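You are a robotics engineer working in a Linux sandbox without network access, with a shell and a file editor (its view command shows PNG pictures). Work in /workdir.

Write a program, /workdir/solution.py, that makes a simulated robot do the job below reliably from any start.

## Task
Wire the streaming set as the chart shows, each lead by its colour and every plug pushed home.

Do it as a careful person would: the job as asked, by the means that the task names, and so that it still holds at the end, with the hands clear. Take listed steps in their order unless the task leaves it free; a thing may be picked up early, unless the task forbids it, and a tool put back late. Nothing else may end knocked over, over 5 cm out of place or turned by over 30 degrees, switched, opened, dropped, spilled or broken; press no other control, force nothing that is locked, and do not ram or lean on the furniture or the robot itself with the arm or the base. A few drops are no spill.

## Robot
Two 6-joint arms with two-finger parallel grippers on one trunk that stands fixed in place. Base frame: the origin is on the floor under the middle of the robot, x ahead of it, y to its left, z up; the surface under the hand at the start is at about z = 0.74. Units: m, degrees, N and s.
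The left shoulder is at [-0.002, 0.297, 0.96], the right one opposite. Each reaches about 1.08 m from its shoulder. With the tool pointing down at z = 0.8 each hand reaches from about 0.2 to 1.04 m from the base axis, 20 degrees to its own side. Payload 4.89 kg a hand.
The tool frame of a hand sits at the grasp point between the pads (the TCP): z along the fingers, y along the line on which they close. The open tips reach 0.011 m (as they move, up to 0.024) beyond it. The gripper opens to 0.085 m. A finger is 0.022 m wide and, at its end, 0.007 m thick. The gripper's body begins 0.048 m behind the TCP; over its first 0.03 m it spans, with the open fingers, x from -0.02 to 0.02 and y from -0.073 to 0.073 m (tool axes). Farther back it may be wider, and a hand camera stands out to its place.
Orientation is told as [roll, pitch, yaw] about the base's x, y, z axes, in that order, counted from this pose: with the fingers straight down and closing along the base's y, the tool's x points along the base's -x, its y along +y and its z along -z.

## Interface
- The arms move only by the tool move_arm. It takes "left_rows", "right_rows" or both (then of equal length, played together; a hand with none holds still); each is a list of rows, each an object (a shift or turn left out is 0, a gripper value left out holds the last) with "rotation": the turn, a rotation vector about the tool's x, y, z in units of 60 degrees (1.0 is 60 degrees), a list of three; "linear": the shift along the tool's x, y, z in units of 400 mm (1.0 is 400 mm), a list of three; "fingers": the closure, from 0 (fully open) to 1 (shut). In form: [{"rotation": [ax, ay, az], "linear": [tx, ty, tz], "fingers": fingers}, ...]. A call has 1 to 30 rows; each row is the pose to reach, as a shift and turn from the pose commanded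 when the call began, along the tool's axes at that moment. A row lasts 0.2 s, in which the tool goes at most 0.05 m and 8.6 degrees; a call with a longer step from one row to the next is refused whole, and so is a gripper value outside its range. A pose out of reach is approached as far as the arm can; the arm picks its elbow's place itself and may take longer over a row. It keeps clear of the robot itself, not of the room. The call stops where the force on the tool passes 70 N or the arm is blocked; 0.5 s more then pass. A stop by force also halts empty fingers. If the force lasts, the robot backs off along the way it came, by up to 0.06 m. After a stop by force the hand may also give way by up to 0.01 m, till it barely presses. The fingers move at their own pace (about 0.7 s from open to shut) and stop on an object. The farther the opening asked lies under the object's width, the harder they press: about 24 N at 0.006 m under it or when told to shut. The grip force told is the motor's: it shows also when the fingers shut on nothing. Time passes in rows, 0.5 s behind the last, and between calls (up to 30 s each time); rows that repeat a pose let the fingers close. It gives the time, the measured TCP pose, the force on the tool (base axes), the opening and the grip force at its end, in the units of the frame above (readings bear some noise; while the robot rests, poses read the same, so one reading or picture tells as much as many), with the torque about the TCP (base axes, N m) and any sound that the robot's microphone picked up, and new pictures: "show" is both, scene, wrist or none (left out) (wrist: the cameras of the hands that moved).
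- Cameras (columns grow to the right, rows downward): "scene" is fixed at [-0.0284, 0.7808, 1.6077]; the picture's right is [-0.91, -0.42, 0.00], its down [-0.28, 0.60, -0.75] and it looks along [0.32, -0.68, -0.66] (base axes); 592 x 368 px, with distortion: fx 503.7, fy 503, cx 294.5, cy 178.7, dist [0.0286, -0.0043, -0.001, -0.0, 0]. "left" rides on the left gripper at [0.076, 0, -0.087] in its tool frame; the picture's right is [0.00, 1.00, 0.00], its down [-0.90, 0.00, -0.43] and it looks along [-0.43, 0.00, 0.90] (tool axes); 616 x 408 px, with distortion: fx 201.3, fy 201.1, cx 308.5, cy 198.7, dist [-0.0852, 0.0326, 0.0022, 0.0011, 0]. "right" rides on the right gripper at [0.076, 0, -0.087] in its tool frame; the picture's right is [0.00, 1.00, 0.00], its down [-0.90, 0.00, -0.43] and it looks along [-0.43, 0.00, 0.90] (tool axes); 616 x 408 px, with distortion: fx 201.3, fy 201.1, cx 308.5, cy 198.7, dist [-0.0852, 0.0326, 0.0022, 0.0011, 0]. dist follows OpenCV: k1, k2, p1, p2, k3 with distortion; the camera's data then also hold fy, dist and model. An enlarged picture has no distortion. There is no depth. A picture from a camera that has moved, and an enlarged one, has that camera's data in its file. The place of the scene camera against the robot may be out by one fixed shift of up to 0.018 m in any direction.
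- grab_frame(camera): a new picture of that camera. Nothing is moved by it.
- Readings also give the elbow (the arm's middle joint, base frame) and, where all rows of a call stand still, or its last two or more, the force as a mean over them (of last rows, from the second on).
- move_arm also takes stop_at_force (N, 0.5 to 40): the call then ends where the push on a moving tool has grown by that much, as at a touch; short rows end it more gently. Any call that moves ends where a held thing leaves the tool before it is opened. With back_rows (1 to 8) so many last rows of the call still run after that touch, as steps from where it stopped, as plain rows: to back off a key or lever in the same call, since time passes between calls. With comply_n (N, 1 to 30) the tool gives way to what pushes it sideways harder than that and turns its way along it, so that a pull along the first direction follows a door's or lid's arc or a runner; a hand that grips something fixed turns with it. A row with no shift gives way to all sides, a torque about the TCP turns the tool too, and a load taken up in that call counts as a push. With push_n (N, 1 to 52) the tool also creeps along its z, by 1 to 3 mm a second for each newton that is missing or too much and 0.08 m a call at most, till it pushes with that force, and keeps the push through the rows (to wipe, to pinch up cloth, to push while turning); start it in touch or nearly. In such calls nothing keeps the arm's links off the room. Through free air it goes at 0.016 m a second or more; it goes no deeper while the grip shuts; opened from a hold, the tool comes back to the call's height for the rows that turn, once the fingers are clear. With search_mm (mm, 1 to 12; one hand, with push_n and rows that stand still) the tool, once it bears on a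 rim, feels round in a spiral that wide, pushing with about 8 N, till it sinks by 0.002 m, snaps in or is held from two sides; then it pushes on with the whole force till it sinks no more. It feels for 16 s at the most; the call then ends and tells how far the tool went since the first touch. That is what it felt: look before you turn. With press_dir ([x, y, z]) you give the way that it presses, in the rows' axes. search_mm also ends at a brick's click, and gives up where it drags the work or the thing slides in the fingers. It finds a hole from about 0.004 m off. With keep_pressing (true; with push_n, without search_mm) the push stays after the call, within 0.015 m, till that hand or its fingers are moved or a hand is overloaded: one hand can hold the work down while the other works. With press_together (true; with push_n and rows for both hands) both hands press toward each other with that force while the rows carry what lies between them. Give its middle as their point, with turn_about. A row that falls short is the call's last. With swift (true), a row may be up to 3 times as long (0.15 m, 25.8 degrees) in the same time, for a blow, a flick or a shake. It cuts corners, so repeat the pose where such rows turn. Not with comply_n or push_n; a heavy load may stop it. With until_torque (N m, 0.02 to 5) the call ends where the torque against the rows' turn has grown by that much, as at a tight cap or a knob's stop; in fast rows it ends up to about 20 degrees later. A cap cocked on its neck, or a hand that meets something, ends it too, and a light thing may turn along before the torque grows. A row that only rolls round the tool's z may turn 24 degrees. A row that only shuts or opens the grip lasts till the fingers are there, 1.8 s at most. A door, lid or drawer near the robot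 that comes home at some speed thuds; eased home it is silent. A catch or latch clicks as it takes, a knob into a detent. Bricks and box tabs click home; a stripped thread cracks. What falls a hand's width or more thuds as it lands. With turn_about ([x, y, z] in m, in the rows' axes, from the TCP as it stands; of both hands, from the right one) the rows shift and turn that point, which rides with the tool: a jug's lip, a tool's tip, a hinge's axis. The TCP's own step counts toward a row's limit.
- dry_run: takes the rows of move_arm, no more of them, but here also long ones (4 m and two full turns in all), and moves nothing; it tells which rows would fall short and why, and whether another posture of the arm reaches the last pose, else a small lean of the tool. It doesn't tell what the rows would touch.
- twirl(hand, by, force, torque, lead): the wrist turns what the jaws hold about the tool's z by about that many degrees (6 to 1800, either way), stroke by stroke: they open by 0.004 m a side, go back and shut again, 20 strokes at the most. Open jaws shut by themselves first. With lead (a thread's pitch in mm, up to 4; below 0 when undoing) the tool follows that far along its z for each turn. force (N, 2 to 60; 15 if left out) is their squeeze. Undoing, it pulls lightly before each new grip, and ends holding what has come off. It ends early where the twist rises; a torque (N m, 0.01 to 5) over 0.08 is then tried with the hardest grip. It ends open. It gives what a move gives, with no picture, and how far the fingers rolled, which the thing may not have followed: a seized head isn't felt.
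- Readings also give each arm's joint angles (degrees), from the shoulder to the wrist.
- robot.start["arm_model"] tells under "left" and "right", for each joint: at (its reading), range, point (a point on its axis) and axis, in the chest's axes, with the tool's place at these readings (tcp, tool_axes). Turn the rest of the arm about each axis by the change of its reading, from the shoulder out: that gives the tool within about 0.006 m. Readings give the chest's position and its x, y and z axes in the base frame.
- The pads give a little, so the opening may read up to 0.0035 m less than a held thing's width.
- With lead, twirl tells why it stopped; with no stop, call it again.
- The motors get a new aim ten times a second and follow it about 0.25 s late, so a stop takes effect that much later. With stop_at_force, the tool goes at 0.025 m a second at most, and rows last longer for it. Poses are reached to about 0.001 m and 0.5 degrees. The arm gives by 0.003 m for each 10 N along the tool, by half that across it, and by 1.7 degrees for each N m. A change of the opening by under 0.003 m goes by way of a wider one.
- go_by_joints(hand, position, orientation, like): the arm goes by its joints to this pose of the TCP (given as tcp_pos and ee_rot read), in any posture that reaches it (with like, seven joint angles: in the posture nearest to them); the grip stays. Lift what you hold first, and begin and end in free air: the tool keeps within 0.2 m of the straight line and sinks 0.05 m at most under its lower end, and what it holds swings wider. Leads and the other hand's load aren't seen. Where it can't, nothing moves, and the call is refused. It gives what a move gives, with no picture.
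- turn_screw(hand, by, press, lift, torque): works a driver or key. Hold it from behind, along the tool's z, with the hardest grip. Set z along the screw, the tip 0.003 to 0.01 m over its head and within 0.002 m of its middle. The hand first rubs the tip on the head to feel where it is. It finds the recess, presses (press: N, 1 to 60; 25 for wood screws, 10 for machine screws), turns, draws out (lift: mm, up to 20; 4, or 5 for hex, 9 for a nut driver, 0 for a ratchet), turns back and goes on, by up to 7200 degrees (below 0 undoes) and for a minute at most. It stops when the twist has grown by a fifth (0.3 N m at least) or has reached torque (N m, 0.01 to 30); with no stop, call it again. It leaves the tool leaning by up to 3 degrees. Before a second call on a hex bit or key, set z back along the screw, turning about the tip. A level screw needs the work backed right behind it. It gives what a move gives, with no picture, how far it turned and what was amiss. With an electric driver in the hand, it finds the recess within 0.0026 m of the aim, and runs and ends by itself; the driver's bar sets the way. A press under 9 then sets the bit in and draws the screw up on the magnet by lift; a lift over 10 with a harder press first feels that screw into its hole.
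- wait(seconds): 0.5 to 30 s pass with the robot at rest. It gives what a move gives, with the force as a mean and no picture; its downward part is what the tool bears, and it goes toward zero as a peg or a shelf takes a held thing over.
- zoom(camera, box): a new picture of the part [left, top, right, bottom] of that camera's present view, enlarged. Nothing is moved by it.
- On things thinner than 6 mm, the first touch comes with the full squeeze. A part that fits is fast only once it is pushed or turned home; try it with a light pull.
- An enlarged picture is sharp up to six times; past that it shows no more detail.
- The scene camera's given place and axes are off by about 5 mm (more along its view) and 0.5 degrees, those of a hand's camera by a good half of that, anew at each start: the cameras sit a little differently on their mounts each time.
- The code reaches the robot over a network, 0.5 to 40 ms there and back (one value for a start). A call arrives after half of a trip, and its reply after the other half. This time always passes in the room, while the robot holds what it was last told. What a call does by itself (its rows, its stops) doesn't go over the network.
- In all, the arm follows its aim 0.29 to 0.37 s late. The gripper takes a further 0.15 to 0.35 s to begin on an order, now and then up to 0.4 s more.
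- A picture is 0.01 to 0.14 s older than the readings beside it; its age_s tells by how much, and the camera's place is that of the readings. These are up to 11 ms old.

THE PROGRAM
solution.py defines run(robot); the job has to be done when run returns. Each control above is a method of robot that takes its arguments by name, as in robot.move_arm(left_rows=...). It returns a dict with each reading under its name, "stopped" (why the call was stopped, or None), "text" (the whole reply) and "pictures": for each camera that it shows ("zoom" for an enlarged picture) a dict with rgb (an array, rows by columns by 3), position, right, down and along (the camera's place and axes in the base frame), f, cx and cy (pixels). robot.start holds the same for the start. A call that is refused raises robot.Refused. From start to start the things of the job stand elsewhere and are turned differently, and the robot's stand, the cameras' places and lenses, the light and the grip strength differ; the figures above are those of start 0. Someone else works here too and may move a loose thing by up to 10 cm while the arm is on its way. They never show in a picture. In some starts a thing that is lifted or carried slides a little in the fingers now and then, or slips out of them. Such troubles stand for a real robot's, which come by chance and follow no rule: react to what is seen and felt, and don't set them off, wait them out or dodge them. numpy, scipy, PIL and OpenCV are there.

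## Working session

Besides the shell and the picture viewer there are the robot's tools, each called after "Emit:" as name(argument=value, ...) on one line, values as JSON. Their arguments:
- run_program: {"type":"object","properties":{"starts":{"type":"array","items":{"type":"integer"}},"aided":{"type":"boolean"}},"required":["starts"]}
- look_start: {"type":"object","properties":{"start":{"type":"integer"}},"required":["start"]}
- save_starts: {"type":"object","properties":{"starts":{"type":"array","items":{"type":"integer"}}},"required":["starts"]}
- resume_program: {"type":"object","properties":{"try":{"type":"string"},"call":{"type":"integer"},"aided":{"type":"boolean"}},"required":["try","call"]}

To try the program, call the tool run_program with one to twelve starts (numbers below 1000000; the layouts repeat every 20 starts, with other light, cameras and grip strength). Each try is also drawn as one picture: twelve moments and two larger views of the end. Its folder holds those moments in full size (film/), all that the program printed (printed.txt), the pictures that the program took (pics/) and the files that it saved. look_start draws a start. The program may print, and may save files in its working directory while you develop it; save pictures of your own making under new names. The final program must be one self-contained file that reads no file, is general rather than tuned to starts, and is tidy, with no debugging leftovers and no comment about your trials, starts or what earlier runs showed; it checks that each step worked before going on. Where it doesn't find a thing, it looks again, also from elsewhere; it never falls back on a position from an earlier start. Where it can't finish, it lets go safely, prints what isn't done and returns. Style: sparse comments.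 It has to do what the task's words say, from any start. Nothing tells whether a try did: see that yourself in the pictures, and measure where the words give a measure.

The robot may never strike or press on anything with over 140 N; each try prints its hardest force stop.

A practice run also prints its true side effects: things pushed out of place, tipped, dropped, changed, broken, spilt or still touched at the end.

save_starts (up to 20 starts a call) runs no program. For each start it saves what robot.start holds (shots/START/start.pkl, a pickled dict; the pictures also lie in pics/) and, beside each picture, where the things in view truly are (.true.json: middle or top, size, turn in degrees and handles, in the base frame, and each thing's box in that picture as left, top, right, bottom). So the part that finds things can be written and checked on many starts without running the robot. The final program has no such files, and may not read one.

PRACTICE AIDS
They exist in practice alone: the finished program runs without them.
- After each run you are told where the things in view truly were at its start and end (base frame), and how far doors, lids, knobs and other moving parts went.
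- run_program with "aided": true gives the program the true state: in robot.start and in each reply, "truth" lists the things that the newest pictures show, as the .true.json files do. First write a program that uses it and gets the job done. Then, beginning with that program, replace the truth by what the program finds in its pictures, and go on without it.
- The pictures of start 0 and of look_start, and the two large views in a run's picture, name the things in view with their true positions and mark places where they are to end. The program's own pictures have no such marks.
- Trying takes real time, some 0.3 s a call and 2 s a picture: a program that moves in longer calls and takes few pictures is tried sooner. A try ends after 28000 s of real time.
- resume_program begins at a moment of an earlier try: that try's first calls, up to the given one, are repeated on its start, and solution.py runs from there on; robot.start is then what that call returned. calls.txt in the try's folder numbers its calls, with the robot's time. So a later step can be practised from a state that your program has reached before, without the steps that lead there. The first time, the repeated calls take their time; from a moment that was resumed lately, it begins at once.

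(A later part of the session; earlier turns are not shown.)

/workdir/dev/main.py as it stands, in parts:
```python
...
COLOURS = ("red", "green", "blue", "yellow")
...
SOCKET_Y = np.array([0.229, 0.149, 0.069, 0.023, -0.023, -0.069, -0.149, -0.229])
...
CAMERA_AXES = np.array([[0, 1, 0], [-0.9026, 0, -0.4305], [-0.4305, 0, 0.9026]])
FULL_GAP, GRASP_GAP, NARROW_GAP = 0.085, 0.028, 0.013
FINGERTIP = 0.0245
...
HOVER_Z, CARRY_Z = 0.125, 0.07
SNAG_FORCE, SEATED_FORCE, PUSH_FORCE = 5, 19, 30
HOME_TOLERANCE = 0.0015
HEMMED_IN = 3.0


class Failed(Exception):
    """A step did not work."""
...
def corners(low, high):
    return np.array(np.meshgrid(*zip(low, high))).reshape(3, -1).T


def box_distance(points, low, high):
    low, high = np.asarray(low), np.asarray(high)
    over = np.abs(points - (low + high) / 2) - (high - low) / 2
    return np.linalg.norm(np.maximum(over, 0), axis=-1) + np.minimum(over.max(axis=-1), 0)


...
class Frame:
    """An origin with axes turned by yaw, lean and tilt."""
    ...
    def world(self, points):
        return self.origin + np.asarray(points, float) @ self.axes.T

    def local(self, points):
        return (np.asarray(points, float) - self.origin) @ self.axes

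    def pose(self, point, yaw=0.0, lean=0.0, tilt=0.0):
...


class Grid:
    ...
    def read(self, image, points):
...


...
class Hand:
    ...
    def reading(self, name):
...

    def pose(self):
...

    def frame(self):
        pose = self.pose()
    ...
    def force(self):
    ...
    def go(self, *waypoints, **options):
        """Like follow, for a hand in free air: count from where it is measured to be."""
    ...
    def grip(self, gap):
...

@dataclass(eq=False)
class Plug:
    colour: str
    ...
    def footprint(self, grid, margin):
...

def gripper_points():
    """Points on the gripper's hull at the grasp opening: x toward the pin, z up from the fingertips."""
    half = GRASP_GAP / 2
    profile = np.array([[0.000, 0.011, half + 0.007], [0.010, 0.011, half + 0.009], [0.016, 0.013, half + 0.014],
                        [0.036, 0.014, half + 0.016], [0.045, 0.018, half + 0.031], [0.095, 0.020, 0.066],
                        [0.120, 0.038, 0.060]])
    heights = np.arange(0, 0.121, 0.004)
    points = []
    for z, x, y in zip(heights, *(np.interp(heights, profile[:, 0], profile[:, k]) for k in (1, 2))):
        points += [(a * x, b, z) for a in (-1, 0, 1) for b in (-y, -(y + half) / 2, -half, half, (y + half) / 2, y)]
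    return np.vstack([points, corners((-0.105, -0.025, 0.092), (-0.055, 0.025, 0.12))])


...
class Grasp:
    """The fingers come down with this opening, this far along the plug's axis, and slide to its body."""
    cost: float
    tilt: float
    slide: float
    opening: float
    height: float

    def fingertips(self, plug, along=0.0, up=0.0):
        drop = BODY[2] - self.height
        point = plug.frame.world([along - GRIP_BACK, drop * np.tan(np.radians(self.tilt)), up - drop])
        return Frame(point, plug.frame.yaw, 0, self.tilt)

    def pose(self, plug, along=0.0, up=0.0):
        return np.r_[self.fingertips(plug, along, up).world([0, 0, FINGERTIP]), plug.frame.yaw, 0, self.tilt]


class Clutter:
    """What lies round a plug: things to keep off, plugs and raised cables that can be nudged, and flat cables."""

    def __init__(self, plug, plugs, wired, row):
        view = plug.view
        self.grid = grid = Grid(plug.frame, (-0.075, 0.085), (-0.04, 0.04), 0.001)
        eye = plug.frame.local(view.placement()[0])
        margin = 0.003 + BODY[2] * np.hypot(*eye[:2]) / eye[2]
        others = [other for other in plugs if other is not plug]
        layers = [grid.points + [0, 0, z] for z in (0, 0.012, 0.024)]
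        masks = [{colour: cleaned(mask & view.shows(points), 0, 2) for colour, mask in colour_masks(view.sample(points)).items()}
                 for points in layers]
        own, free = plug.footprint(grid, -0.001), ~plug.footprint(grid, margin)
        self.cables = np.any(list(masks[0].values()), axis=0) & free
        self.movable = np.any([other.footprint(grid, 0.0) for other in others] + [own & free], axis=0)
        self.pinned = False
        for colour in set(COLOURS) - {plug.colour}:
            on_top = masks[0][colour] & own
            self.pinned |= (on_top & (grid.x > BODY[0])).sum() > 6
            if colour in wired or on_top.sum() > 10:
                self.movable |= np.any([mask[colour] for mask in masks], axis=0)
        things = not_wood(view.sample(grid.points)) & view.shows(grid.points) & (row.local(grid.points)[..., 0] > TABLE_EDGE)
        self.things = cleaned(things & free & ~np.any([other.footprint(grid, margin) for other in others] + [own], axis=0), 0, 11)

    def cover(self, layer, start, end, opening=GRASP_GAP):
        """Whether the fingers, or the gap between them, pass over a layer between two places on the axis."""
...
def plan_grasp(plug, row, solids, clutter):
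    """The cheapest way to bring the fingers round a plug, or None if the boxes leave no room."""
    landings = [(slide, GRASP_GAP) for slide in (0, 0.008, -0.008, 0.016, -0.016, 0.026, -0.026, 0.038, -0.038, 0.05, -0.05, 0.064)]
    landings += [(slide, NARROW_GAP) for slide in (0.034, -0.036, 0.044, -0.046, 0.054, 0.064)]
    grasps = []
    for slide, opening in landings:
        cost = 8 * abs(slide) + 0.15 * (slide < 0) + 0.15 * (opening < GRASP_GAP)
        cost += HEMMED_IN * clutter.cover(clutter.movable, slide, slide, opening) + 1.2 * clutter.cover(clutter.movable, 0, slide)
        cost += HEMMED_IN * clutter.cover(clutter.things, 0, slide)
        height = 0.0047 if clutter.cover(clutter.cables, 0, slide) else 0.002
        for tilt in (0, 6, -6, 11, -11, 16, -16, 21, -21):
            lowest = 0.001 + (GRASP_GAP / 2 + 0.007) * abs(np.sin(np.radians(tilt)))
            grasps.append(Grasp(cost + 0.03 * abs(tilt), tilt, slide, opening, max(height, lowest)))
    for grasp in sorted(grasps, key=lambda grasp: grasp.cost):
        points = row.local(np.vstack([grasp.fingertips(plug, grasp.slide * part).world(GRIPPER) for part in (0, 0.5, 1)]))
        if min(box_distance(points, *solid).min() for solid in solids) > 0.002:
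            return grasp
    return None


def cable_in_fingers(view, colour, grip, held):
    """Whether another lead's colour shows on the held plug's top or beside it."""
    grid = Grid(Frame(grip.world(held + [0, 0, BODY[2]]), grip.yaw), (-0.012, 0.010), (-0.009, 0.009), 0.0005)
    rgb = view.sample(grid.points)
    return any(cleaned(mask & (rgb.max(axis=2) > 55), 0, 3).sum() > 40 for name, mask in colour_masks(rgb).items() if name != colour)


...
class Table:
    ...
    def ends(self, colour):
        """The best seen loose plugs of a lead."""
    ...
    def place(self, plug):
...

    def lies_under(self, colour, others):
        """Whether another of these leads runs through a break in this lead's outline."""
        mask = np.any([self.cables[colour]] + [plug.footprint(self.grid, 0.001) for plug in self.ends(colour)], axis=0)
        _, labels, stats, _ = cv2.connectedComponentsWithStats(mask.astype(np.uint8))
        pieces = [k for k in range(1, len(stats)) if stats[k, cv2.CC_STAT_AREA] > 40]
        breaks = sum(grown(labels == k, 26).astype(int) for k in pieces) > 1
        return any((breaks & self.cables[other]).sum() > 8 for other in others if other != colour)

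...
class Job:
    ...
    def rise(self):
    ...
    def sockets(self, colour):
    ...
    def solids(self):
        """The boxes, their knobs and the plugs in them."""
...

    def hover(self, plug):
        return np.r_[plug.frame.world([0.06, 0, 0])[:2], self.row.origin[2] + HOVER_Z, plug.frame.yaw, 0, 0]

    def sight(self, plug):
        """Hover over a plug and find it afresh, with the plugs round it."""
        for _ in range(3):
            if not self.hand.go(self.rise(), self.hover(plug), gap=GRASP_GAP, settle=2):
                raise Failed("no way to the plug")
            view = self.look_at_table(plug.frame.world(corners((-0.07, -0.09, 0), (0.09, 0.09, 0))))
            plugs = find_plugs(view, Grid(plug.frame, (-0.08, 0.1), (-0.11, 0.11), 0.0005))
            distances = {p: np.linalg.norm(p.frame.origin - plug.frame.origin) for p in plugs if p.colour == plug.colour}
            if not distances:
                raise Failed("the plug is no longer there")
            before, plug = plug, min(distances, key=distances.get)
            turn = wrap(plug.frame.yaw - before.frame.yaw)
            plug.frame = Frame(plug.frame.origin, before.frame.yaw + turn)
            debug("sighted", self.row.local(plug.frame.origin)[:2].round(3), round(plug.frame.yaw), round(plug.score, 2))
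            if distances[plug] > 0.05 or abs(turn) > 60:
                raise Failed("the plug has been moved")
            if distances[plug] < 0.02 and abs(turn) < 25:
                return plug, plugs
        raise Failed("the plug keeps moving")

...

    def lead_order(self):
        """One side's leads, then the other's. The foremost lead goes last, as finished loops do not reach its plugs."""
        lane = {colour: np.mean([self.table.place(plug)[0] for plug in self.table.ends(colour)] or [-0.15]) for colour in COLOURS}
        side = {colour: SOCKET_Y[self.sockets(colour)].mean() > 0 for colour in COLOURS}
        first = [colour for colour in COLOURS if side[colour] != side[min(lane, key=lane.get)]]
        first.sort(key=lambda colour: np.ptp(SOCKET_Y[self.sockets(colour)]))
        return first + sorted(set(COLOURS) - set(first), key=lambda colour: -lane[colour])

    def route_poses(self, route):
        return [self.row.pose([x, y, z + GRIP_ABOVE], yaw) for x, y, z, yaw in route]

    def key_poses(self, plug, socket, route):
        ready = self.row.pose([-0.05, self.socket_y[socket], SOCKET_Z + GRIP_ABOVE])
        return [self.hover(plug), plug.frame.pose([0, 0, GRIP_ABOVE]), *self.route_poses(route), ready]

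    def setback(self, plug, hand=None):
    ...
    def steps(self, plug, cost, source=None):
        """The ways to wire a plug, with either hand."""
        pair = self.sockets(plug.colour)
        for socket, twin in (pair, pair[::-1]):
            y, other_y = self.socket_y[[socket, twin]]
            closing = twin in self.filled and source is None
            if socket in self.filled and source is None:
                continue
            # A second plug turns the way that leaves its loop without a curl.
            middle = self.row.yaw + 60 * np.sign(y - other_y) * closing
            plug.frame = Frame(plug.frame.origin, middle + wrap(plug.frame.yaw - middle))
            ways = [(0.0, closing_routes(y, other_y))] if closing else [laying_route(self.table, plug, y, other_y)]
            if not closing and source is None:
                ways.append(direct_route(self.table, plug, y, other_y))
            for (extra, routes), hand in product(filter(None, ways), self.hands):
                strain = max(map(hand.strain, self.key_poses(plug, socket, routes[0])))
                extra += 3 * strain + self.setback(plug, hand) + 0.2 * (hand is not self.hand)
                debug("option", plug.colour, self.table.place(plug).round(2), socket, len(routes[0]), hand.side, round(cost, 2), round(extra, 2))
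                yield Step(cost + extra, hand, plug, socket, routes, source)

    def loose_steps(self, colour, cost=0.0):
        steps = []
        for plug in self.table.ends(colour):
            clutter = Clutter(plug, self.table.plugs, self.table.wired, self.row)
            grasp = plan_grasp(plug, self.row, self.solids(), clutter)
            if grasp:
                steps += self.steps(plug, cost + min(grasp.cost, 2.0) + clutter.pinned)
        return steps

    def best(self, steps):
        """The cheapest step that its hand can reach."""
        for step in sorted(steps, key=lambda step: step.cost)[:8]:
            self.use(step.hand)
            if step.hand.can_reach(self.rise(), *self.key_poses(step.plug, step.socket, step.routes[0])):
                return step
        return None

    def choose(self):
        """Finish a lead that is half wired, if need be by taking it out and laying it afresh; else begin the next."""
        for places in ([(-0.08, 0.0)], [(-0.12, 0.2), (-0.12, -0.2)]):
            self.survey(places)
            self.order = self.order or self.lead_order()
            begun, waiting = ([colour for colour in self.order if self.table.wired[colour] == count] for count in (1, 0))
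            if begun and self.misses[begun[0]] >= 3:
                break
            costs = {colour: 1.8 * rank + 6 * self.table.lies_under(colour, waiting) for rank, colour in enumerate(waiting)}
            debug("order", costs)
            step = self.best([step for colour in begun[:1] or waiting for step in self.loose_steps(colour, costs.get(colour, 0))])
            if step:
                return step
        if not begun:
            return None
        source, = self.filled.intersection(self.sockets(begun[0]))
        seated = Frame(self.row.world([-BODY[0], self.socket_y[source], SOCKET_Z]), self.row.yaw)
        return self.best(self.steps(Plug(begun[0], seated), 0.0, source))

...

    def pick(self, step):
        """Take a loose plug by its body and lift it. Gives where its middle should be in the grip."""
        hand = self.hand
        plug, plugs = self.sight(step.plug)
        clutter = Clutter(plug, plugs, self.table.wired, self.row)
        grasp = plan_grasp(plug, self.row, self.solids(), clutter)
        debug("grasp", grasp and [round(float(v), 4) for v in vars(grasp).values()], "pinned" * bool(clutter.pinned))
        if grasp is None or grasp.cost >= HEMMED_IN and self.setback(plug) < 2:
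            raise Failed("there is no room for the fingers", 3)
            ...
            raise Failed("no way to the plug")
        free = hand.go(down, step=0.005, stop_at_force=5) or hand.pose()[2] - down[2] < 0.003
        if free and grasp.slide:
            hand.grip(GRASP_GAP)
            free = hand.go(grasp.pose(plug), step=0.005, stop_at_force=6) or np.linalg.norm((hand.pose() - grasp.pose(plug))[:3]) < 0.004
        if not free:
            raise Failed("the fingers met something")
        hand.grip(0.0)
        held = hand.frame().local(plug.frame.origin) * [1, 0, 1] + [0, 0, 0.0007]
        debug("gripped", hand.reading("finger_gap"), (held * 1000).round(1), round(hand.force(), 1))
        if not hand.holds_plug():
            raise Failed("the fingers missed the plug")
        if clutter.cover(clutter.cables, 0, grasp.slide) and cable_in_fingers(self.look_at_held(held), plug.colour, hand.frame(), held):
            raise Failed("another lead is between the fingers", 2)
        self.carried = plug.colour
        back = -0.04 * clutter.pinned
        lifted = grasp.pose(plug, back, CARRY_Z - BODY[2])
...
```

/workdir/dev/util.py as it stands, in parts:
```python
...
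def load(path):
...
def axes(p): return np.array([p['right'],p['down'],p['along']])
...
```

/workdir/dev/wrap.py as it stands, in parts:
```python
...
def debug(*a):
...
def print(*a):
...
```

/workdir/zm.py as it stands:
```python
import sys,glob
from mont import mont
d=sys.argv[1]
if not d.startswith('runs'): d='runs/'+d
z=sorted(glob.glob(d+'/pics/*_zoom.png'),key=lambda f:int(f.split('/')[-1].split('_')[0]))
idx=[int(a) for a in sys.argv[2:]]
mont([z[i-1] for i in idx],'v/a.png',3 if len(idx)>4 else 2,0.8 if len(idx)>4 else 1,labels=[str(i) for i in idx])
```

View /workdir/v/a.png

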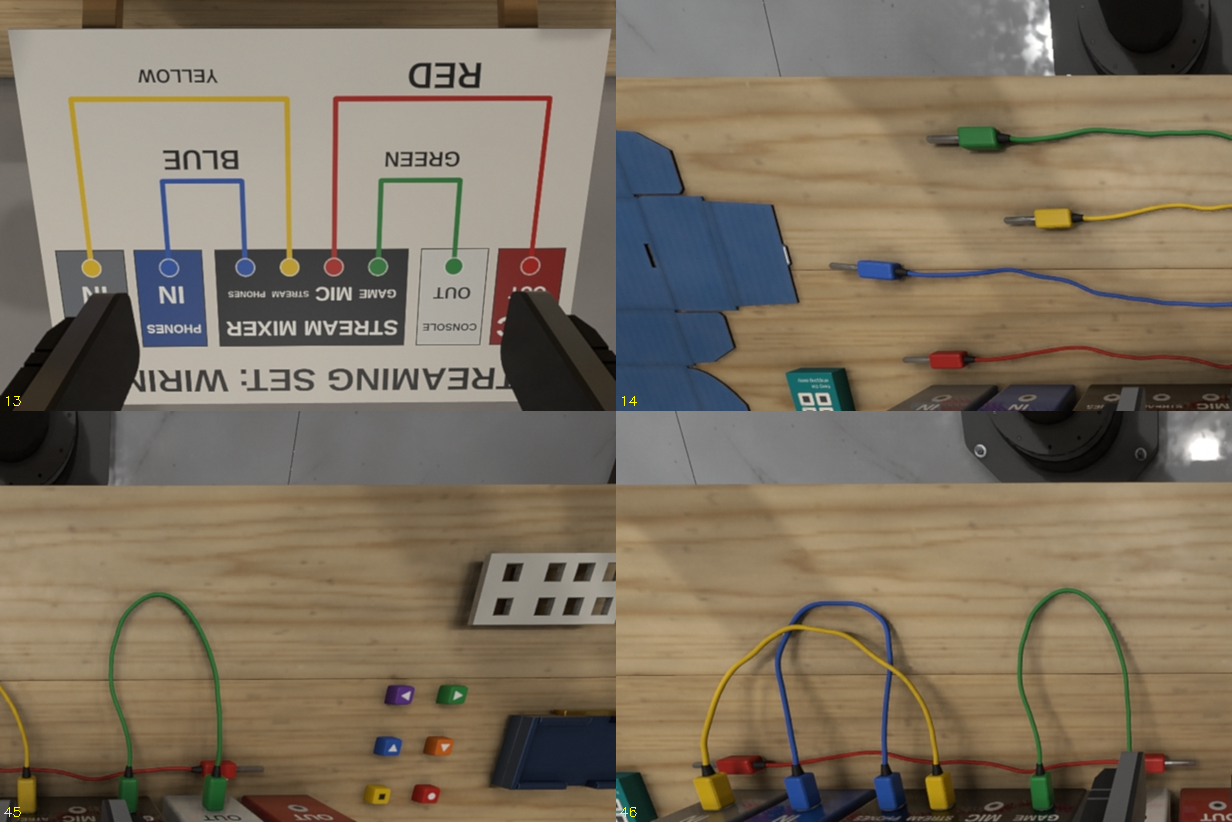

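```bash
cd /workdir && grep -h calibrated runs/015_start34/debug.txt | cut -c1-120; grep -h calibrated runs/01[2-5]*/debug.txt | sed -E 's/.*calibrated (\w+) [0-9]+ ([0-9.]+) \[[^]]*\] \[([^]]*)\].*/\1 \3/' | awk '{printf "%s:%.1f ",substr($1,1,1),($4-0.74)*1000}'; echo; python3 - <<'E'
import pickle,re
s,log=pickle.load(open('runs/015_start34/log.pkl','rb'))
dbg=open('runs/015_start34/debug.txt').read().splitlines()
for i,l in enumerate(dbg):
    if 'met something' in l:
        c=int(re.search(r'call (\d+)',dbg[i-1])[1])-1
        side='left' if 'left_rows' in log[c][1] else 'right'
        for k in (c-1,c):
            n,kw,r=log[k];print(k,side,r[side+'_tcp_pos'],r[side+'_force'],r[side+'_finger_gap'],len(kw[side+'_rows']),(r['stopped'] or '')[:30],end=' | ')
        print()
E
```

```text
  calibrated right 20 0.083 [-0.0006 -0.0017  0.0037 -0.0007 -0.0001  0.0004] [ 0.5695 -0.0647  0.7396] -0.02 [ 0.2281  
  calibrated left 20 0.052 [-0.0005  0.0002  0.0017 -0.0005  0.0063 -0.0053] [ 0.5702 -0.0648  0.7389] -0.06 [ 0.228   0
r:-0.1 l:-0.9 r:-0.5 l:-0.2 r:-0.1 l:-0.8 r:0.0 l:-1.3 r:-0.1 l:-0.6 r:0.0 l:-0.6 r:-0.8 l:-0.8 r:-0.3 l:-0.5 r:0.2 l:-0.8 r:-0.2 l:-0.7 r:-0.6 l:-0.3 r:-0.2 l:-1.2 r:-0.3 l:-0.6 r:-0.4 l:-0.7 r:0.1 l:-1.0 r:-0.3 l:-0.9 r:0.0 l:-0.5 r:-0.4 l:-1.1 r:0.1 l:-1.1 r:-0.6 l:-0.4 r:-0.4 l:-0.4 r:-0.6 l:-0.8 
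59 left [0.4715, 0.112, 0.7901] [-0.1, 0.4, -0.4] 0.0278 6  | 60 left [0.4702, 0.1114, 0.7734] [0.8, 0.7, 1.6] 0.0278 5 stopped in row 5 (left hand):  | 
70 right [0.468, 0.1096, 0.7918] [-0.6, -0.3, 0.7] 0.0284 6  | 71 right [0.469, 0.1131, 0.7736] [0.3, 0.2, 1.3] 0.0284 5 stopped in row 5 (right hand): | 
80 right [0.471, 0.1138, 0.7936] [0.0, 0.3, 0.6] 0.0284 6  | 81 right [0.4714, 0.1126, 0.7737] [-0.4, -0.3, 2.3] 0.0284 5 stopped in row 5 (right hand): | 
139 left [0.4059, -0.3073, 0.7898] [0.1, -0.4, 0.9] 0.0278 7  | 140 left [0.4051, -0.3078, 0.7738] [0.6, 0.3, 1.9] 0.0278 5 stopped in row 5 (left hand):  | 
149 left [0.4043, 0.0889, 0.7902] [-0.2, -0.9, 0.4] 0.0278 7  | 150 left [0.4068, 0.0848, 0.7741] [0.3, -0.2, 1.4] 0.0278 6 stopped in row 6 (left hand):  | 
160 right [0.4023, -0.3062, 0.7904] [-0.3, -0.3, -0.1] 0.0278 7  | 161 right [0.404, -0.3065, 0.7735] [0.0, -0.2, 1.5] 0.0278 6 stopped in row 6 (right hand): | 
170 right [0.4065, 0.0871, 0.7886] [0.0, 0.5, 0.0] 0.0278 7  | 171 right [0.4053, 0.0864, 0.7739] [0.0, 0.0, 0.7] 0.0278 5 stopped in row 5 (right hand): | 
181 left [0.4043, -0.3079, 0.7898] [-0.6, 0.4, 0.0] 0.0278 7  | 182 left [0.405, -0.3071, 0.7737] [0.0, -0.1, 0.7] 0.0278 5 stopped in row 5 (left hand):  | 
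```

```bash
cd /workdir && python3 zm.py 015_start34 21 39 42 74; python3 - <<'E'
import pickle,re
s,log=pickle.load(open('runs/015_start34/log.pkl','rb'))
for k in range(136,144):
    n,kw,r=log[k]
    print(k,n,r.get('time_s'),r.get('left_tcp_pos'),r.get('left_ee_rot'),r.get('left_force'),r.get('left_torque'),r.get('left_finger_gap'),{a:b for a,b in kw.items() if 'rows' not in a})
print(log[140][2]['text']); print(log[140][1]['left_rows'])
E
grep "sighted" runs/015_start34/debug.txt | sed -n '2,3p;6,8p;15,16p'
```

```text
136 dry_run None None None None None None {}
137 move_arm 276.8 [0.4012, -0.3673, 0.8642] [0.2, -0.1, -89.8] [-0.5, 0.4, 0.0] [0.0, 0.0, 0.03] 0.0278 {}
138 zoom None None None None None None {'camera': 'left', 'box': [203, 42, 416, 208]}
139 move_arm 279.5 [0.4059, -0.3073, 0.7898] [0.0, 0.2, -90.3] [0.1, -0.4, 0.9] [0.02, 0.01, -0.02] 0.0278 {}
140 move_arm 281.2 [0.4051, -0.3078, 0.7738] [0.0, 0.1, -90.2] [0.6, 0.3, 1.9] [0.0, -0.03, 0.01] 0.0278 {'stop_at_force': 5}
141 move_arm 282.3 [0.405, -0.3078, 0.7739] [0.0, 0.1, -90.2] [-0.5, -0.2, 0.5] [-0.01, -0.01, -0.04] 0.0278 {}
142 move_arm 286.8 [0.4043, -0.3068, 0.8641] [0.0, 0.1, -90.2] [-0.1, 0.5, -0.2] [-0.01, -0.01, -0.02] 0.0278 {'stop_at_force': 5}
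143 move_arm 290.6 [0.4897, -0.0629, 1.0195] [-0.3, 10.3, 0.1] [0.3, -0.2, 0.1] [-0.01, -0.02, 0.02] 0.0278 {}
time_s: 281.2
left_tcp_pos: [0.4051, -0.3078, 0.7738]
left_ee_rot: [0.0, 0.1, -90.2]
left_force: [0.6, 0.3, 1.9]
left_torque: [0.0, -0.03, 0.01]
left_finger_gap: 0.0278
left_finger_force: 0.1
left_joint angles: [55.1, 55.3, 0.0, 63.0, 118.2, 90.1, -35.1]
left_elbow: [0.2558, 0.1289, 1.2022]
right_tcp_pos: [0.5176, -0.3715, 1.2797]
right_ee_rot: [0.0, -0.1, 0.0]
right_force: [0.0, -0.1, 0.3]
right_torque: [-0.02, 0.0, -0.04]
right_finger_gap: 0.0278
right_finger_force: 0.0
right_joint angles: [-10.9, -3.7, 0.0, 73.2, 69.6, 90.0, -10.9]
right_elbow: [0.0356, -0.4063, 1.3836]
left joints allow a turn about the tool's z of: [140.0, -210.0]
chest position: [-0.0, 0.0, 0.9598]
chest axes: [[1.0, 0.0, 0.0], [0.0, 1.0, 0.0], [0.0, 0.0, 1.0]]
stopped in row 5 (left hand): the force on the tool changed by as much as was asked; the commanded pose now lies on the row's line, as far along as the tool got
[{'linear': [0.0007811657177245609, -0.000978153010282856, 0.01183778795820108], 'rotation': [2.981797932672905e-06, -0.0006666666117830374, -0.0009491326380521895]}, {'linear': [0.00156233143544926, -0.0019563060205655737, 0.023675575916402437], 'rotation': [5.300976255548125e-06, -0.00133333289426425, -0.001898267357792378]}, {'linear': [0.002343497153173821, -0.0029344590308484297, 0.03551336387460352], 'rotation': [6.9575341612389925e-06, -0.0019999985181416, -0.0028474039279223207]}, {'linear': [0.00312466287089852, -0.003912612041131147, 0.047351151832804875], 'rotation': [7.951470842360528e-06, -0.002666663154112615, -0.0037965421171438658]}, {'linear': [0.003905828588623081, -0.004890765051414003, 0.05918893979100596], 'rotation': [8.282785491527131e-06, -0.003333326472874177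, -0.004745681694158266]}]
  sighted [-0.101  0.172] 70 1.28
  sighted [-0.101  0.172] 72 1.31
  sighted [-0.166 -0.244] -90 1.31
  sighted [-0.165  0.154] 91 1.3
  sighted [-0.166 -0.244] -90 1.28
  sighted [-0.166 -0.244] -90 1.29
  sighted [-0.205 -0.251] -44 1.3
```

View /workdir/v/a.png

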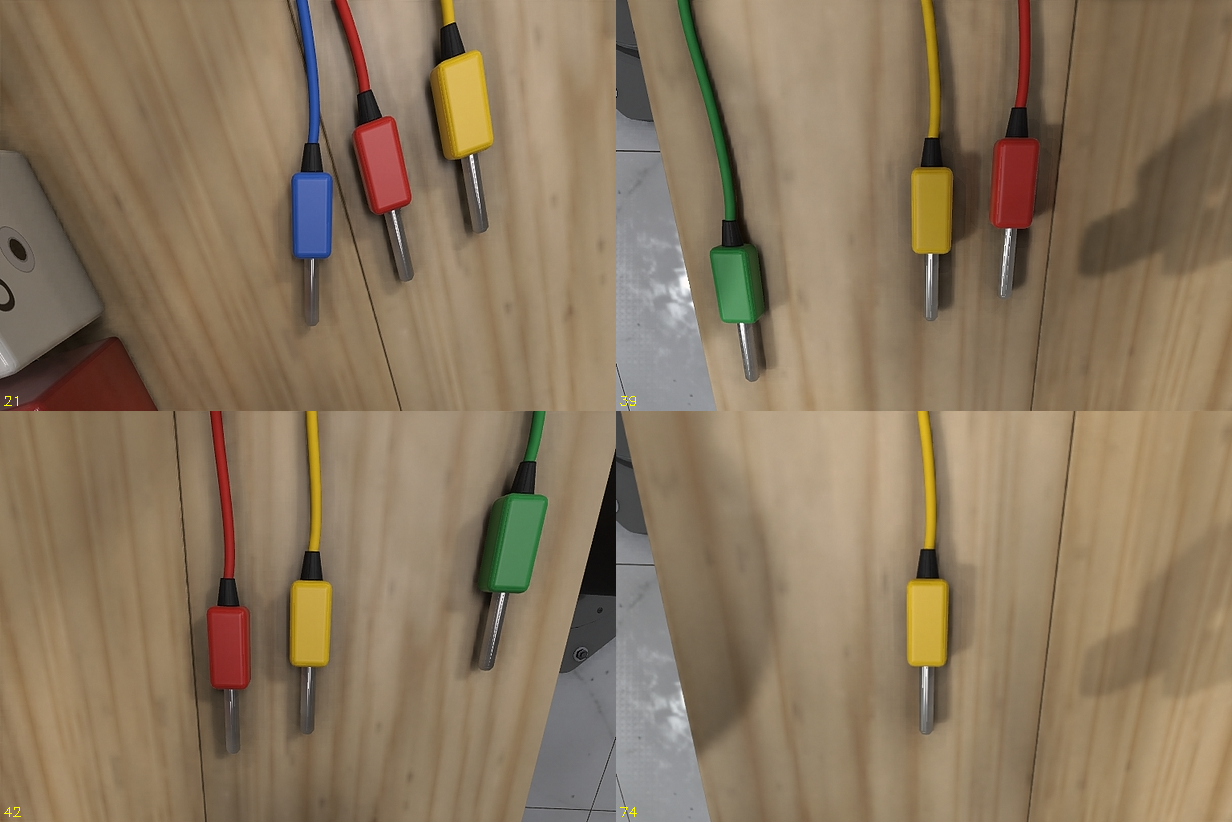

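```bash
cd /workdir && python3 - <<'E'
s=open('dev/main.py').read()
def rep(a,b,n=1):
    global s
    assert s.count(a)==n,(a,s.count(a))
    s=s.replace(a,b)
rep("FULL_GAP, GRASP_GAP, NARROW_GAP = 0.085, 0.028, 0.013","FULL_GAP, GRASP_GAP, SNUG_GAP, NARROW_GAP = 0.085, 0.028, 0.019, 0.013")
rep("HEMMED_IN = 3.0\n","HEMMED_IN = 3.0\nNEAR_BOXES = -0.05\n")
old=s[s.index("def gripper_points():"):s.index("@dataclass\nclass Grasp:")]
rep(old,'''def gripper_points(opening):
    """Points on the gripper's hull: x toward the pin, z up from the fingertips."""
    half = opening / 2
    profile = np.array([[0.000, 0.011, half + 0.007], [0.005, 0.011, half + 0.007], [0.008, 0.013, half + 0.0145],
                        [0.036, 0.014, half + 0.016], [0.045, 0.018, half + 0.031], [0.095, 0.020, half / 3 + 0.0615],
                        [0.120, 0.038, 0.060]])
    heights = np.arange(0, 0.121, 0.004)
    points = []
    for z, x, y in zip(heights, *(np.interp(heights, profile[:, 0], profile[:, k]) for k in (1, 2))):
        points += [(a * x, b, z) for a in (-1, 0, 1) for b in (-y, -(y + half) / 2, -half, half, (y + half) / 2, y)]
    return np.vstack([points, corners((-0.105, -0.025, 0.092), (-0.055, 0.025, 0.12))])


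def lowest_height(tilt, opening):
    return 0.001 + (opening / 2 + 0.007) * abs(np.sin(np.radians(tilt)))


''')
rep('''    """The fingers come down with this opening, this far along the plug's axis, and slide to its body."""''',
    '''    """The fingers come down to this height with this opening, this far along the plug's axis, and slide to its body."""''')
rep('''

class Clutter:''','''
    def clearance(self, plug, row, solids, hull, places):
        points = row.local(np.vstack([self.fingertips(plug, along).world(hull) for along in places]))
        return min(box_distance(points, *solid).min() for solid in solids)


class Clutter:''')
rep('''        self.pinned = False
''','''        self.neighbours = np.any([other.footprint(grid, 0.005) for other in others] + [own & free], axis=0)
        self.pinned = False
''')
rep('''        cost += HEMMED_IN * clutter.cover(clutter.things, 0, slide)
''','''        cost += HEMMED_IN * clutter.cover(clutter.things, 0, slide) + 0.5 * clutter.cover(clutter.neighbours, slide, slide, opening)
''')
old=s[s.index("        for tilt in (0, 6, -6, 11, -11, 16, -16, 21, -21):"):s.index("def cable_in_fingers")]
rep(old,'''        for tilt in (0, 6, -6, 11, -11, 16, -16):
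            grasps.append(Grasp(cost + 0.03 * abs(tilt), tilt, slide, opening, max(height, lowest_height(tilt, GRASP_GAP))))
    hull = gripper_points(GRASP_GAP)
    for grasp in sorted(grasps, key=lambda grasp: grasp.cost):
        if grasp.clearance(plug, row, solids, hull, (0, grasp.slide / 2, grasp.slide)) > 0.002:
            return grasp
    return None


def plan_pinch(plug, row, solids):
    """For a plug that the boxes leave no room round: a hold on its pin or sleeve to draw it out by, or None."""
    hull = gripper_points(NARROW_GAP)
    for tilt, sign, along in product(range(0, 28, 3), (1, -1), (0.035, -0.027)):
        pinch = Grasp(2.0, sign * tilt, along, NARROW_GAP, max(0.002, lowest_height(tilt, NARROW_GAP)))
        if pinch.clearance(plug, row, solids, hull, [along]) > 0.002:
            return pinch
    return None


''')
rep('''    def hover(self, plug):
        return np.r_[plug.frame.world([0.06, 0, 0])[:2], self.row.origin[2] + HOVER_Z, plug.frame.yaw, 0, 0]
''','''    def hover(self, plug, hand):
        """The pose that puts the camera over a plug, or as nearly so as the arm likes."""
        poses = [np.r_[plug.frame.world([x, 0, 0])[:2], self.row.origin[2] + HOVER_Z, plug.frame.yaw, 0, 0] for x in (0.06, 0.04, 0.02)]
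        return min(poses, key=hand.strain)
''')
rep("self.hover(plug), gap","self.hover(plug, self.hand), gap")
rep("def key_poses(self, plug, socket, route):","def key_poses(self, hand, plug, socket, route):")
rep("return [self.hover(plug), plug","return [self.hover(plug, hand), plug")
rep("self.key_poses(plug, socket, routes[0])","self.key_poses(hand, plug, socket, routes[0])")
rep("self.key_poses(step.plug, step.socket","self.key_poses(step.hand, step.plug, step.socket")
old=s[s.index("    def lead_order(self):"):s.index("    def route_poses")]
rep(old,'''    def lead_order(self):
        """One side's leads, then the other's.

        A lead close to the boxes goes first, before wired plugs shut it in.
        Otherwise the foremost lead goes last, as finished loops do not reach its plugs.
        """
        lane = {colour: self.table.lane(colour) for colour in COLOURS}
        side = {colour: SOCKET_Y[self.sockets(colour)].mean() > 0 for colour in COLOURS}
        hindmost, foremost = max(lane, key=lane.get), min(lane, key=lane.get)
        first_side = side[hindmost] if lane[hindmost] > NEAR_BOXES else not side[foremost]
        first = [colour for colour in COLOURS if side[colour] == first_side]
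        first.sort(key=lambda colour: (lane[colour] <= NEAR_BOXES, np.ptp(SOCKET_Y[self.sockets(colour)])))
        return first + sorted(set(COLOURS) - set(first), key=lambda colour: -lane[colour])

''')
rep('''    def lies_under(self''','''    def lane(self, colour):
        return np.mean([self.place(plug)[0] for plug in self.ends(colour)] or [-0.15])

    def lies_under(self''')
rep("grasp = plan_grasp(plug, self.row, self.solids(), clutter)\n            if grasp:","grasp = plan_grasp(plug, self.row, self.solids(), clutter) or plan_pinch(plug, self.row, self.solids())\n            if grasp:")
rep('''            costs = {colour: 1.8 * rank + 6 * self.table.lies_under(colour, waiting) for rank, colour in enumerate(waiting)}
''','''            costs = {colour: 1.8 * rank + 6 * self.table.lies_under(colour, waiting) - 4 * (self.table.lane(colour) > NEAR_BOXES)
                     for rank, colour in enumerate(waiting)}
''')
old=s[s.index("    def pick(self, step):"):s.index("        held = hand.frame().local(plug.frame.origin)")]
rep(old,'''    def descend(self, plug, grasp):
        """Bring the fingertips down beside a plug. Gives how far above their aim something holds them."""
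        hand = self.hand
        high, low, down = (grasp.pose(plug, grasp.slide, up) for up in (0.085, 0.025, 0))
        if not hand.go(high, low, step=0.03, gap=grasp.opening, settle=2):
            raise Failed("no way to the plug")
        above = 0.0 if hand.go(down, step=0.005, stop_at_force=SNAG_FORCE) else max(0.0, hand.pose()[2] - down[2])
        if above > max(0.003, 0.011 - grasp.height):
            raise Failed("the fingers met something")
        return above

    def draw_out(self, plug):
        """Pinch a plug that lies close to the boxes and set it down farther out."""
        hand, pinch = self.hand, plan_pinch(plug, self.row, self.solids())
        debug("pinch", pinch and [round(float(v), 4) for v in vars(pinch).values()])
        if pinch is None:
            raise Failed("there is no room for the fingers", 3)
        self.descend(plug, pinch)
        hand.grip(0.0)
        debug("pinched", hand.reading("finger_gap"), round(hand.force(), 1))
        start, up, out = hand.pose(), np.array([0, 0, 0.006, 0, 0, 0]), np.r_[-0.04 * self.row.axes[:, 0], 0, 0, 0]
        hand.go(start + up, start + up + out, start + out + up / 6, step=0.01, stop_at_force=SNAG_FORCE)
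        shift = (hand.pose() - start)[:3] * [1, 1, 0]
        hand.grip(NARROW_GAP)
        hand.go(self.rise(), step=0.02, stop_at_force=SNAG_FORCE)
        return Plug(plug.colour, Frame(plug.frame.origin + shift, plug.frame.yaw))

    def pick(self, step):
        """Take a loose plug by its body and lift it. Gives where its middle should be in the grip."""
        hand, plug = self.hand, step.plug
        for first_look in (True, False):
            plug, plugs = self.sight(plug)
            clutter = Clutter(plug, plugs, self.table.wired, self.row)
            grasp = plan_grasp(plug, self.row, self.solids(), clutter)
            debug("grasp", grasp and [round(float(v), 4) for v in vars(grasp).values()], "pinned" * bool(clutter.pinned))
            if grasp or not first_look:
                break
            plug = self.draw_out(plug)
        if grasp is None or grasp.cost >= HEMMED_IN and self.setback(plug) < 2:
            raise Failed("there is no room for the fingers", 3)
        above = self.descend(plug, grasp)
        if grasp.slide:
            hand.grip(GRASP_GAP)
            beside = grasp.pose(plug, 0, above)
            if not hand.go(beside, step=0.005, stop_at_force=6) and np.linalg.norm((hand.pose() - beside)[:3]) > 0.004:
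                raise Failed("the fingers met something")
        if above > 0.003:
            # The backs of the fingers rest on a neighbour; nearly shut, they pass it.
            hand.grip(SNUG_GAP)
            hand.go(grasp.pose(plug), step=0.003, stop_at_force=SNAG_FORCE)
            debug("went on down", round(above * 1000, 1))
        hand.grip(0.0)
''')
open('dev/main.py','w').write(s)
E
cat dev/main.py dev/wrap.py > solution.py && python3 -c "import solution"
```

```text
(no output)
```

Emit:
run_program(starts=[59,54,49,57])

```text
start 59: the program ran to its end; ended at 649 s after 283 calls; force stops 0; side effects: none; picture: runs/016_start59/film.png
truly, at the start (base frame, m): red lead middle [0.592, 0.049, 0.743]; red plug middle [0.591, 0.258, 0.748], turned 118.0 degrees; red plug middle [0.592, -0.16, 0.748], turned 107.0 degrees; green lead middle [0.393, 0.108, 0.743]; green plug middle [0.391, 0.317, 0.748], turned 101.0 degrees; green plug middle [0.395, -0.101, 0.748], turned 107.0 degrees; blue lead middle [0.524, -0.002, 0.743]; blue plug middle [0.544, 0.206, 0.748], turned 90.0 degrees; blue plug middle [0.504, -0.21, 0.748], turned 116.0 degrees; yellow lead middle [0.453, 0.166, 0.743]; yellow plug middle [0.447, 0.375, 0.748], turned 97.0 degrees; yellow plug middle [0.46, -0.043, 0.748], turned 119.0 degrees; yellow keycap middle [0.62, 0.415, 0.746], turned -90.0 degrees; silver knob middle [0.675, 0.44, 0.748], turned -90.0 degrees; red keycap middle [0.62, 0.465, 0.746], turned -90.0 degrees; blue keycap middle [0.57, 0.415, 0.746], turned -90.0 degrees
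truly, at the end (base frame, m): red lead middle [0.512, 0.203, 0.758]; red plug middle [0.614, 0.108, 0.78], turned 30.0 degrees; red plug middle [0.614, 0.313, 0.78], turned 74.0 degrees; green lead middle [0.498, 0.188, 0.761]; green plug middle [0.614, 0.233, 0.78], turned 76.0 degrees; green plug middle [0.614, 0.154, 0.78], turned -120.0 degrees; blue lead middle [0.5, -0.024, 0.758]; blue plug middle [0.614, -0.063, 0.78], turned 58.0 degrees; blue plug middle [0.614, 0.016, 0.78], turned -103.0 degrees; yellow lead middle [0.509, -0.044, 0.762]; yellow plug middle [0.614, 0.062, 0.78], turned 168.0 degrees; yellow plug middle [0.614, -0.143, 0.78], turned -64.0 degrees
truly, parts that move: blue mailer left inner wall turns from 90 (shut) to 0 (open) degrees: -0 at the start, -0 to -0 on the way, -0 at the end; blue mailer left wall top turns from 90 (shut) to 0 (open) degrees: -0 at the start, -0 to -0 on the way, -0 at the end; blue mailer left back ear turns from 90 (shut) to 0 (open) degrees: 0 at the start, 0 to 0 on the way, 0 at the end; blue mailer left outer wall turns from 90 (shut) to 0 (open) degrees: -0 at the start, -0 to -0 on the way, -0 at the end; blue mailer left front ear turns from 90 (shut) to 0 (open) degrees: -0 at the start, -0 to -0 on the way, -0 at the end
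red plug: the fingers missed the plug
red plug: the fingers missed the plug
red plug: the fingers missed the plug
all plugs are home

start 54: the program ran to its end; ended at 458 s after 230 calls; force stops 0; side effects: none; picture: runs/016_start54/film.png
truly, at the start (base frame, m): red lead middle [0.437, -0.1, 0.743]; red plug middle [0.438, 0.109, 0.748], turned 118.0 degrees; red plug middle [0.436, -0.309, 0.748], turned 106.0 degrees; green lead middle [0.325, -0.139, 0.743]; green plug middle [0.33, 0.07, 0.748], turned 99.0 degrees; green plug middle [0.321, -0.348, 0.748], turned 105.0 degrees; blue lead middle [0.509, -0.006, 0.743]; blue plug middle [0.487, 0.202, 0.748], turned 102.0 degrees; blue plug middle [0.532, -0.214, 0.748], turned 128.0 degrees; yellow lead middle [0.404, -0.11, 0.743]; yellow plug middle [0.405, 0.099, 0.748], turned 95.0 degrees; yellow plug middle [0.404, -0.319, 0.748], turned 117.0 degrees; keycap box middle [0.595, -0.435, 0.748], turned -90.0 degrees; yellow keycap middle [0.57, 0.265, 0.746], turned -90.0 degrees; blue keycap middle [0.52, 0.265, 0.746], turned -90.0 degrees; blue mailer left inner wall middle [0.441, -0.468, 0.741], turned to -0.0 degrees (shut 90.0, open 0.0)
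truly, at the end (base frame, m): red lead middle [0.461, 0.052, 0.759]; red plug middle [0.564, -0.042, 0.78], turned -107.0 degrees; red plug middle [0.564, 0.163, 0.78], turned -90.0 degrees; green lead middle [0.448, 0.038, 0.761]; green plug middle [0.564, 0.083, 0.78], turned -96.0 degrees; green plug middle [0.564, 0.004, 0.78], turned 137.0 degrees; blue lead middle [0.449, -0.174, 0.76]; blue plug middle [0.564, -0.134, 0.78], turned -70.0 degrees; blue plug middle [0.564, -0.213, 0.78], turned -89.0 degrees; yellow lead middle [0.459, -0.196, 0.765]; yellow plug middle [0.564, -0.088, 0.78], turned -124.0 degrees; yellow plug middle [0.564, -0.293, 0.78], turned 18.0 degrees
truly, parts that move: blue mailer left inner wall turns from 90 (shut) to 0 (open) degrees: -0 at the start, -0 to -0 on the way, -0 at the end; blue mailer left wall top turns from 90 (shut) to 0 (open) degrees: -0 at the start, -0 to -0 on the way, -0 at the end; blue mailer left back ear turns from 90 (shut) to 0 (open) degrees: 0 at the start, 0 to 0 on the way, 0 at the end; blue mailer left outer wall turns from 90 (shut) to 0 (open) degrees: -0 at the start, -0 to -0 on the way, -0 at the end; blue mailer left front ear turns from 90 (shut) to 0 (open) degrees: -0 at the start, -0 to -0 on the way, -0 at the end
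all plugs are home

start 49: the program ran to its end; ended at 493 s after 230 calls; force stops 0; side effects: none; picture: runs/016_start49/film.png
truly, at the start (base frame, m): red lead middle [0.337, -0.156, 0.743]; red plug middle [0.371, 0.05, 0.748], turned 117.0 degrees; red plug middle [0.336, -0.364, 0.748], turned 110.0 degrees; green lead middle [0.233, -0.043, 0.743]; green plug middle [0.233, 0.166, 0.748], turned 100.0 degrees; green plug middle [0.234, -0.252, 0.748], turned 107.0 degrees; blue lead middle [0.395, -0.03, 0.743]; blue plug middle [0.405, 0.179, 0.748], turned 96.0 degrees; blue plug middle [0.386, -0.238, 0.748], turned 122.0 degrees; yellow lead middle [0.307, 0.009, 0.743]; yellow plug middle [0.32, 0.217, 0.748], turned 144.0 degrees; yellow plug middle [0.301, -0.2, 0.748], turned 107.0 degrees; leaflet middle [0.754, -0.66, 0.873], turned -90.0 degrees; keycap box middle [0.495, -0.435, 0.748], turned -90.0 degrees; blue mailer left lid wing middle [0.498, -0.55, 0.741], turned to 0.0 degrees (shut 90.0, open 0.0); blue mailer tuck flap middle [0.571, -0.64, 0.741], turned to -0.0 degrees (shut 90.0, open 0.0)
truly, at the end (base frame, m): red lead middle [0.36, 0.057, 0.757]; red plug middle [0.464, -0.042, 0.78], turned 169.0 degrees; red plug middle [0.464, 0.163, 0.78], turned 34.0 degrees; green lead middle [0.348, 0.038, 0.761]; green plug middle [0.464, 0.083, 0.78], turned 97.0 degrees; green plug middle [0.464, 0.004, 0.78], turned -147.0 degrees; blue lead middle [0.35, -0.173, 0.758]; blue plug middle [0.464, -0.134, 0.78], turned 105.0 degrees; blue plug middle [0.464, -0.213, 0.78], turned -65.0 degrees; yellow lead middle [0.359, -0.194, 0.763]; yellow plug middle [0.464, -0.088, 0.78], turned 161.0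 degrees; yellow plug middle [0.464, -0.293, 0.78], turned 77.0 degrees
truly, parts that move: blue mailer left lid wing turns from 90 (shut) to 0 (open) degrees: 0 at the start, 0 to 0 on the way, 0 at the end; blue mailer tuck flap turns from 90 (shut) to 0 (open) degrees: -0 at the start, -0 to -0 on the way, -0 at the end; blue mailer left inner wall turns from 90 (shut) to 0 (open) degrees: -0 at the start, -0 to -0 on the way, -0 at the end; blue mailer left wall top turns from 90 (shut) to 0 (open) degrees: -0 at the start, -0 to -0 on the way, -0 at the end; blue mailer left back ear turns from 90 (shut) to 0 (open) degrees: 0 at the start, 0 to 0 on the way, 0 at the end; blue mailer left outer wall turns from 90 (shut) to 0 (open) degrees: -0 at the start, -0 to -0 on the way, -0 at the end; blue mailer left front ear turns from 90 (shut) to 0 (open) degrees: -0 at the start, -0 to -0 on the way, -0 at the end
all plugs are home

start 57: the program ran to its end; ended at 460 s after 229 calls; force stops 0; side effects: none; picture: runs/016_start57/film.png
truly, at the start (base frame, m): red lead middle [0.478, 0.009, 0.743]; red plug middle [0.48, 0.218, 0.748], turned 118.0 degrees; red plug middle [0.477, -0.2, 0.748], turned 106.0 degrees; green lead middle [0.29, -0.029, 0.743]; green plug middle [0.298, 0.18, 0.748], turned 98.0 degrees; green plug middle [0.282, -0.238, 0.748], turned 104.0 degrees; blue lead middle [0.446, -0.117, 0.743]; blue plug middle [0.442, 0.092, 0.748], turned 97.0 degrees; blue plug middle [0.45, -0.326, 0.748], turned 123.0 degrees; yellow lead middle [0.402, -0.004, 0.743]; yellow plug middle [0.395, 0.205, 0.748], turned 97.0 degrees; yellow plug middle [0.41, -0.213, 0.748], turned 119.0 degrees; yellow keycap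 middle [0.52, 0.315, 0.746], turned -90.0 degrees; blue keycap middle [0.47, 0.315, 0.746], turned -90.0 degrees; keycap box middle [0.545, -0.385, 0.748], turned -90.0 degrees; silver knob middle [0.575, 0.34, 0.748], turned -90.0 degrees
truly, at the end (base frame, m): red lead middle [0.414, 0.097, 0.758]; red plug middle [0.514, 0.213, 0.78], turned -91.0 degrees; red plug middle [0.514, 0.008, 0.78], turned 52.0 degrees; green lead middle [0.409, 0.061, 0.761]; green plug middle [0.514, 0.133, 0.78], turned 89.0 degrees; green plug middle [0.514, 0.054, 0.78], turned -70.0 degrees; blue lead middle [0.44, -0.065, 0.762]; blue plug middle [0.514, -0.084, 0.78], turned -26.0 degrees; blue plug middle [0.514, -0.163, 0.78], turned 146.0 degrees; yellow lead middle [0.411, -0.144, 0.757]; yellow plug middle [0.514, -0.243, 0.78], turned -126.0 degrees; yellow plug middle [0.514, -0.038, 0.78], turned 59.0 degrees
truly, parts that move: blue mailer left inner wall turns from 90 (shut) to 0 (open) degrees: -0 at the start, -0 to -0 on the way, -0 at the end; blue mailer left wall top turns from 90 (shut) to 0 (open) degrees: -0 at the start, -0 to -0 on the way, -0 at the end; blue mailer left back ear turns from 90 (shut) to 0 (open) degrees: 0 at the start, 0 to 0 on the way, 0 at the end; blue mailer left outer wall turns from 90 (shut) to 0 (open) degrees: -0 at the start, -0 to -0 on the way, -0 at the end; blue mailer left front ear turns from 90 (shut) to 0 (open) degrees: -0 at the start, -0 to -0 on the way, -0 at the end
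all plugs are home
```

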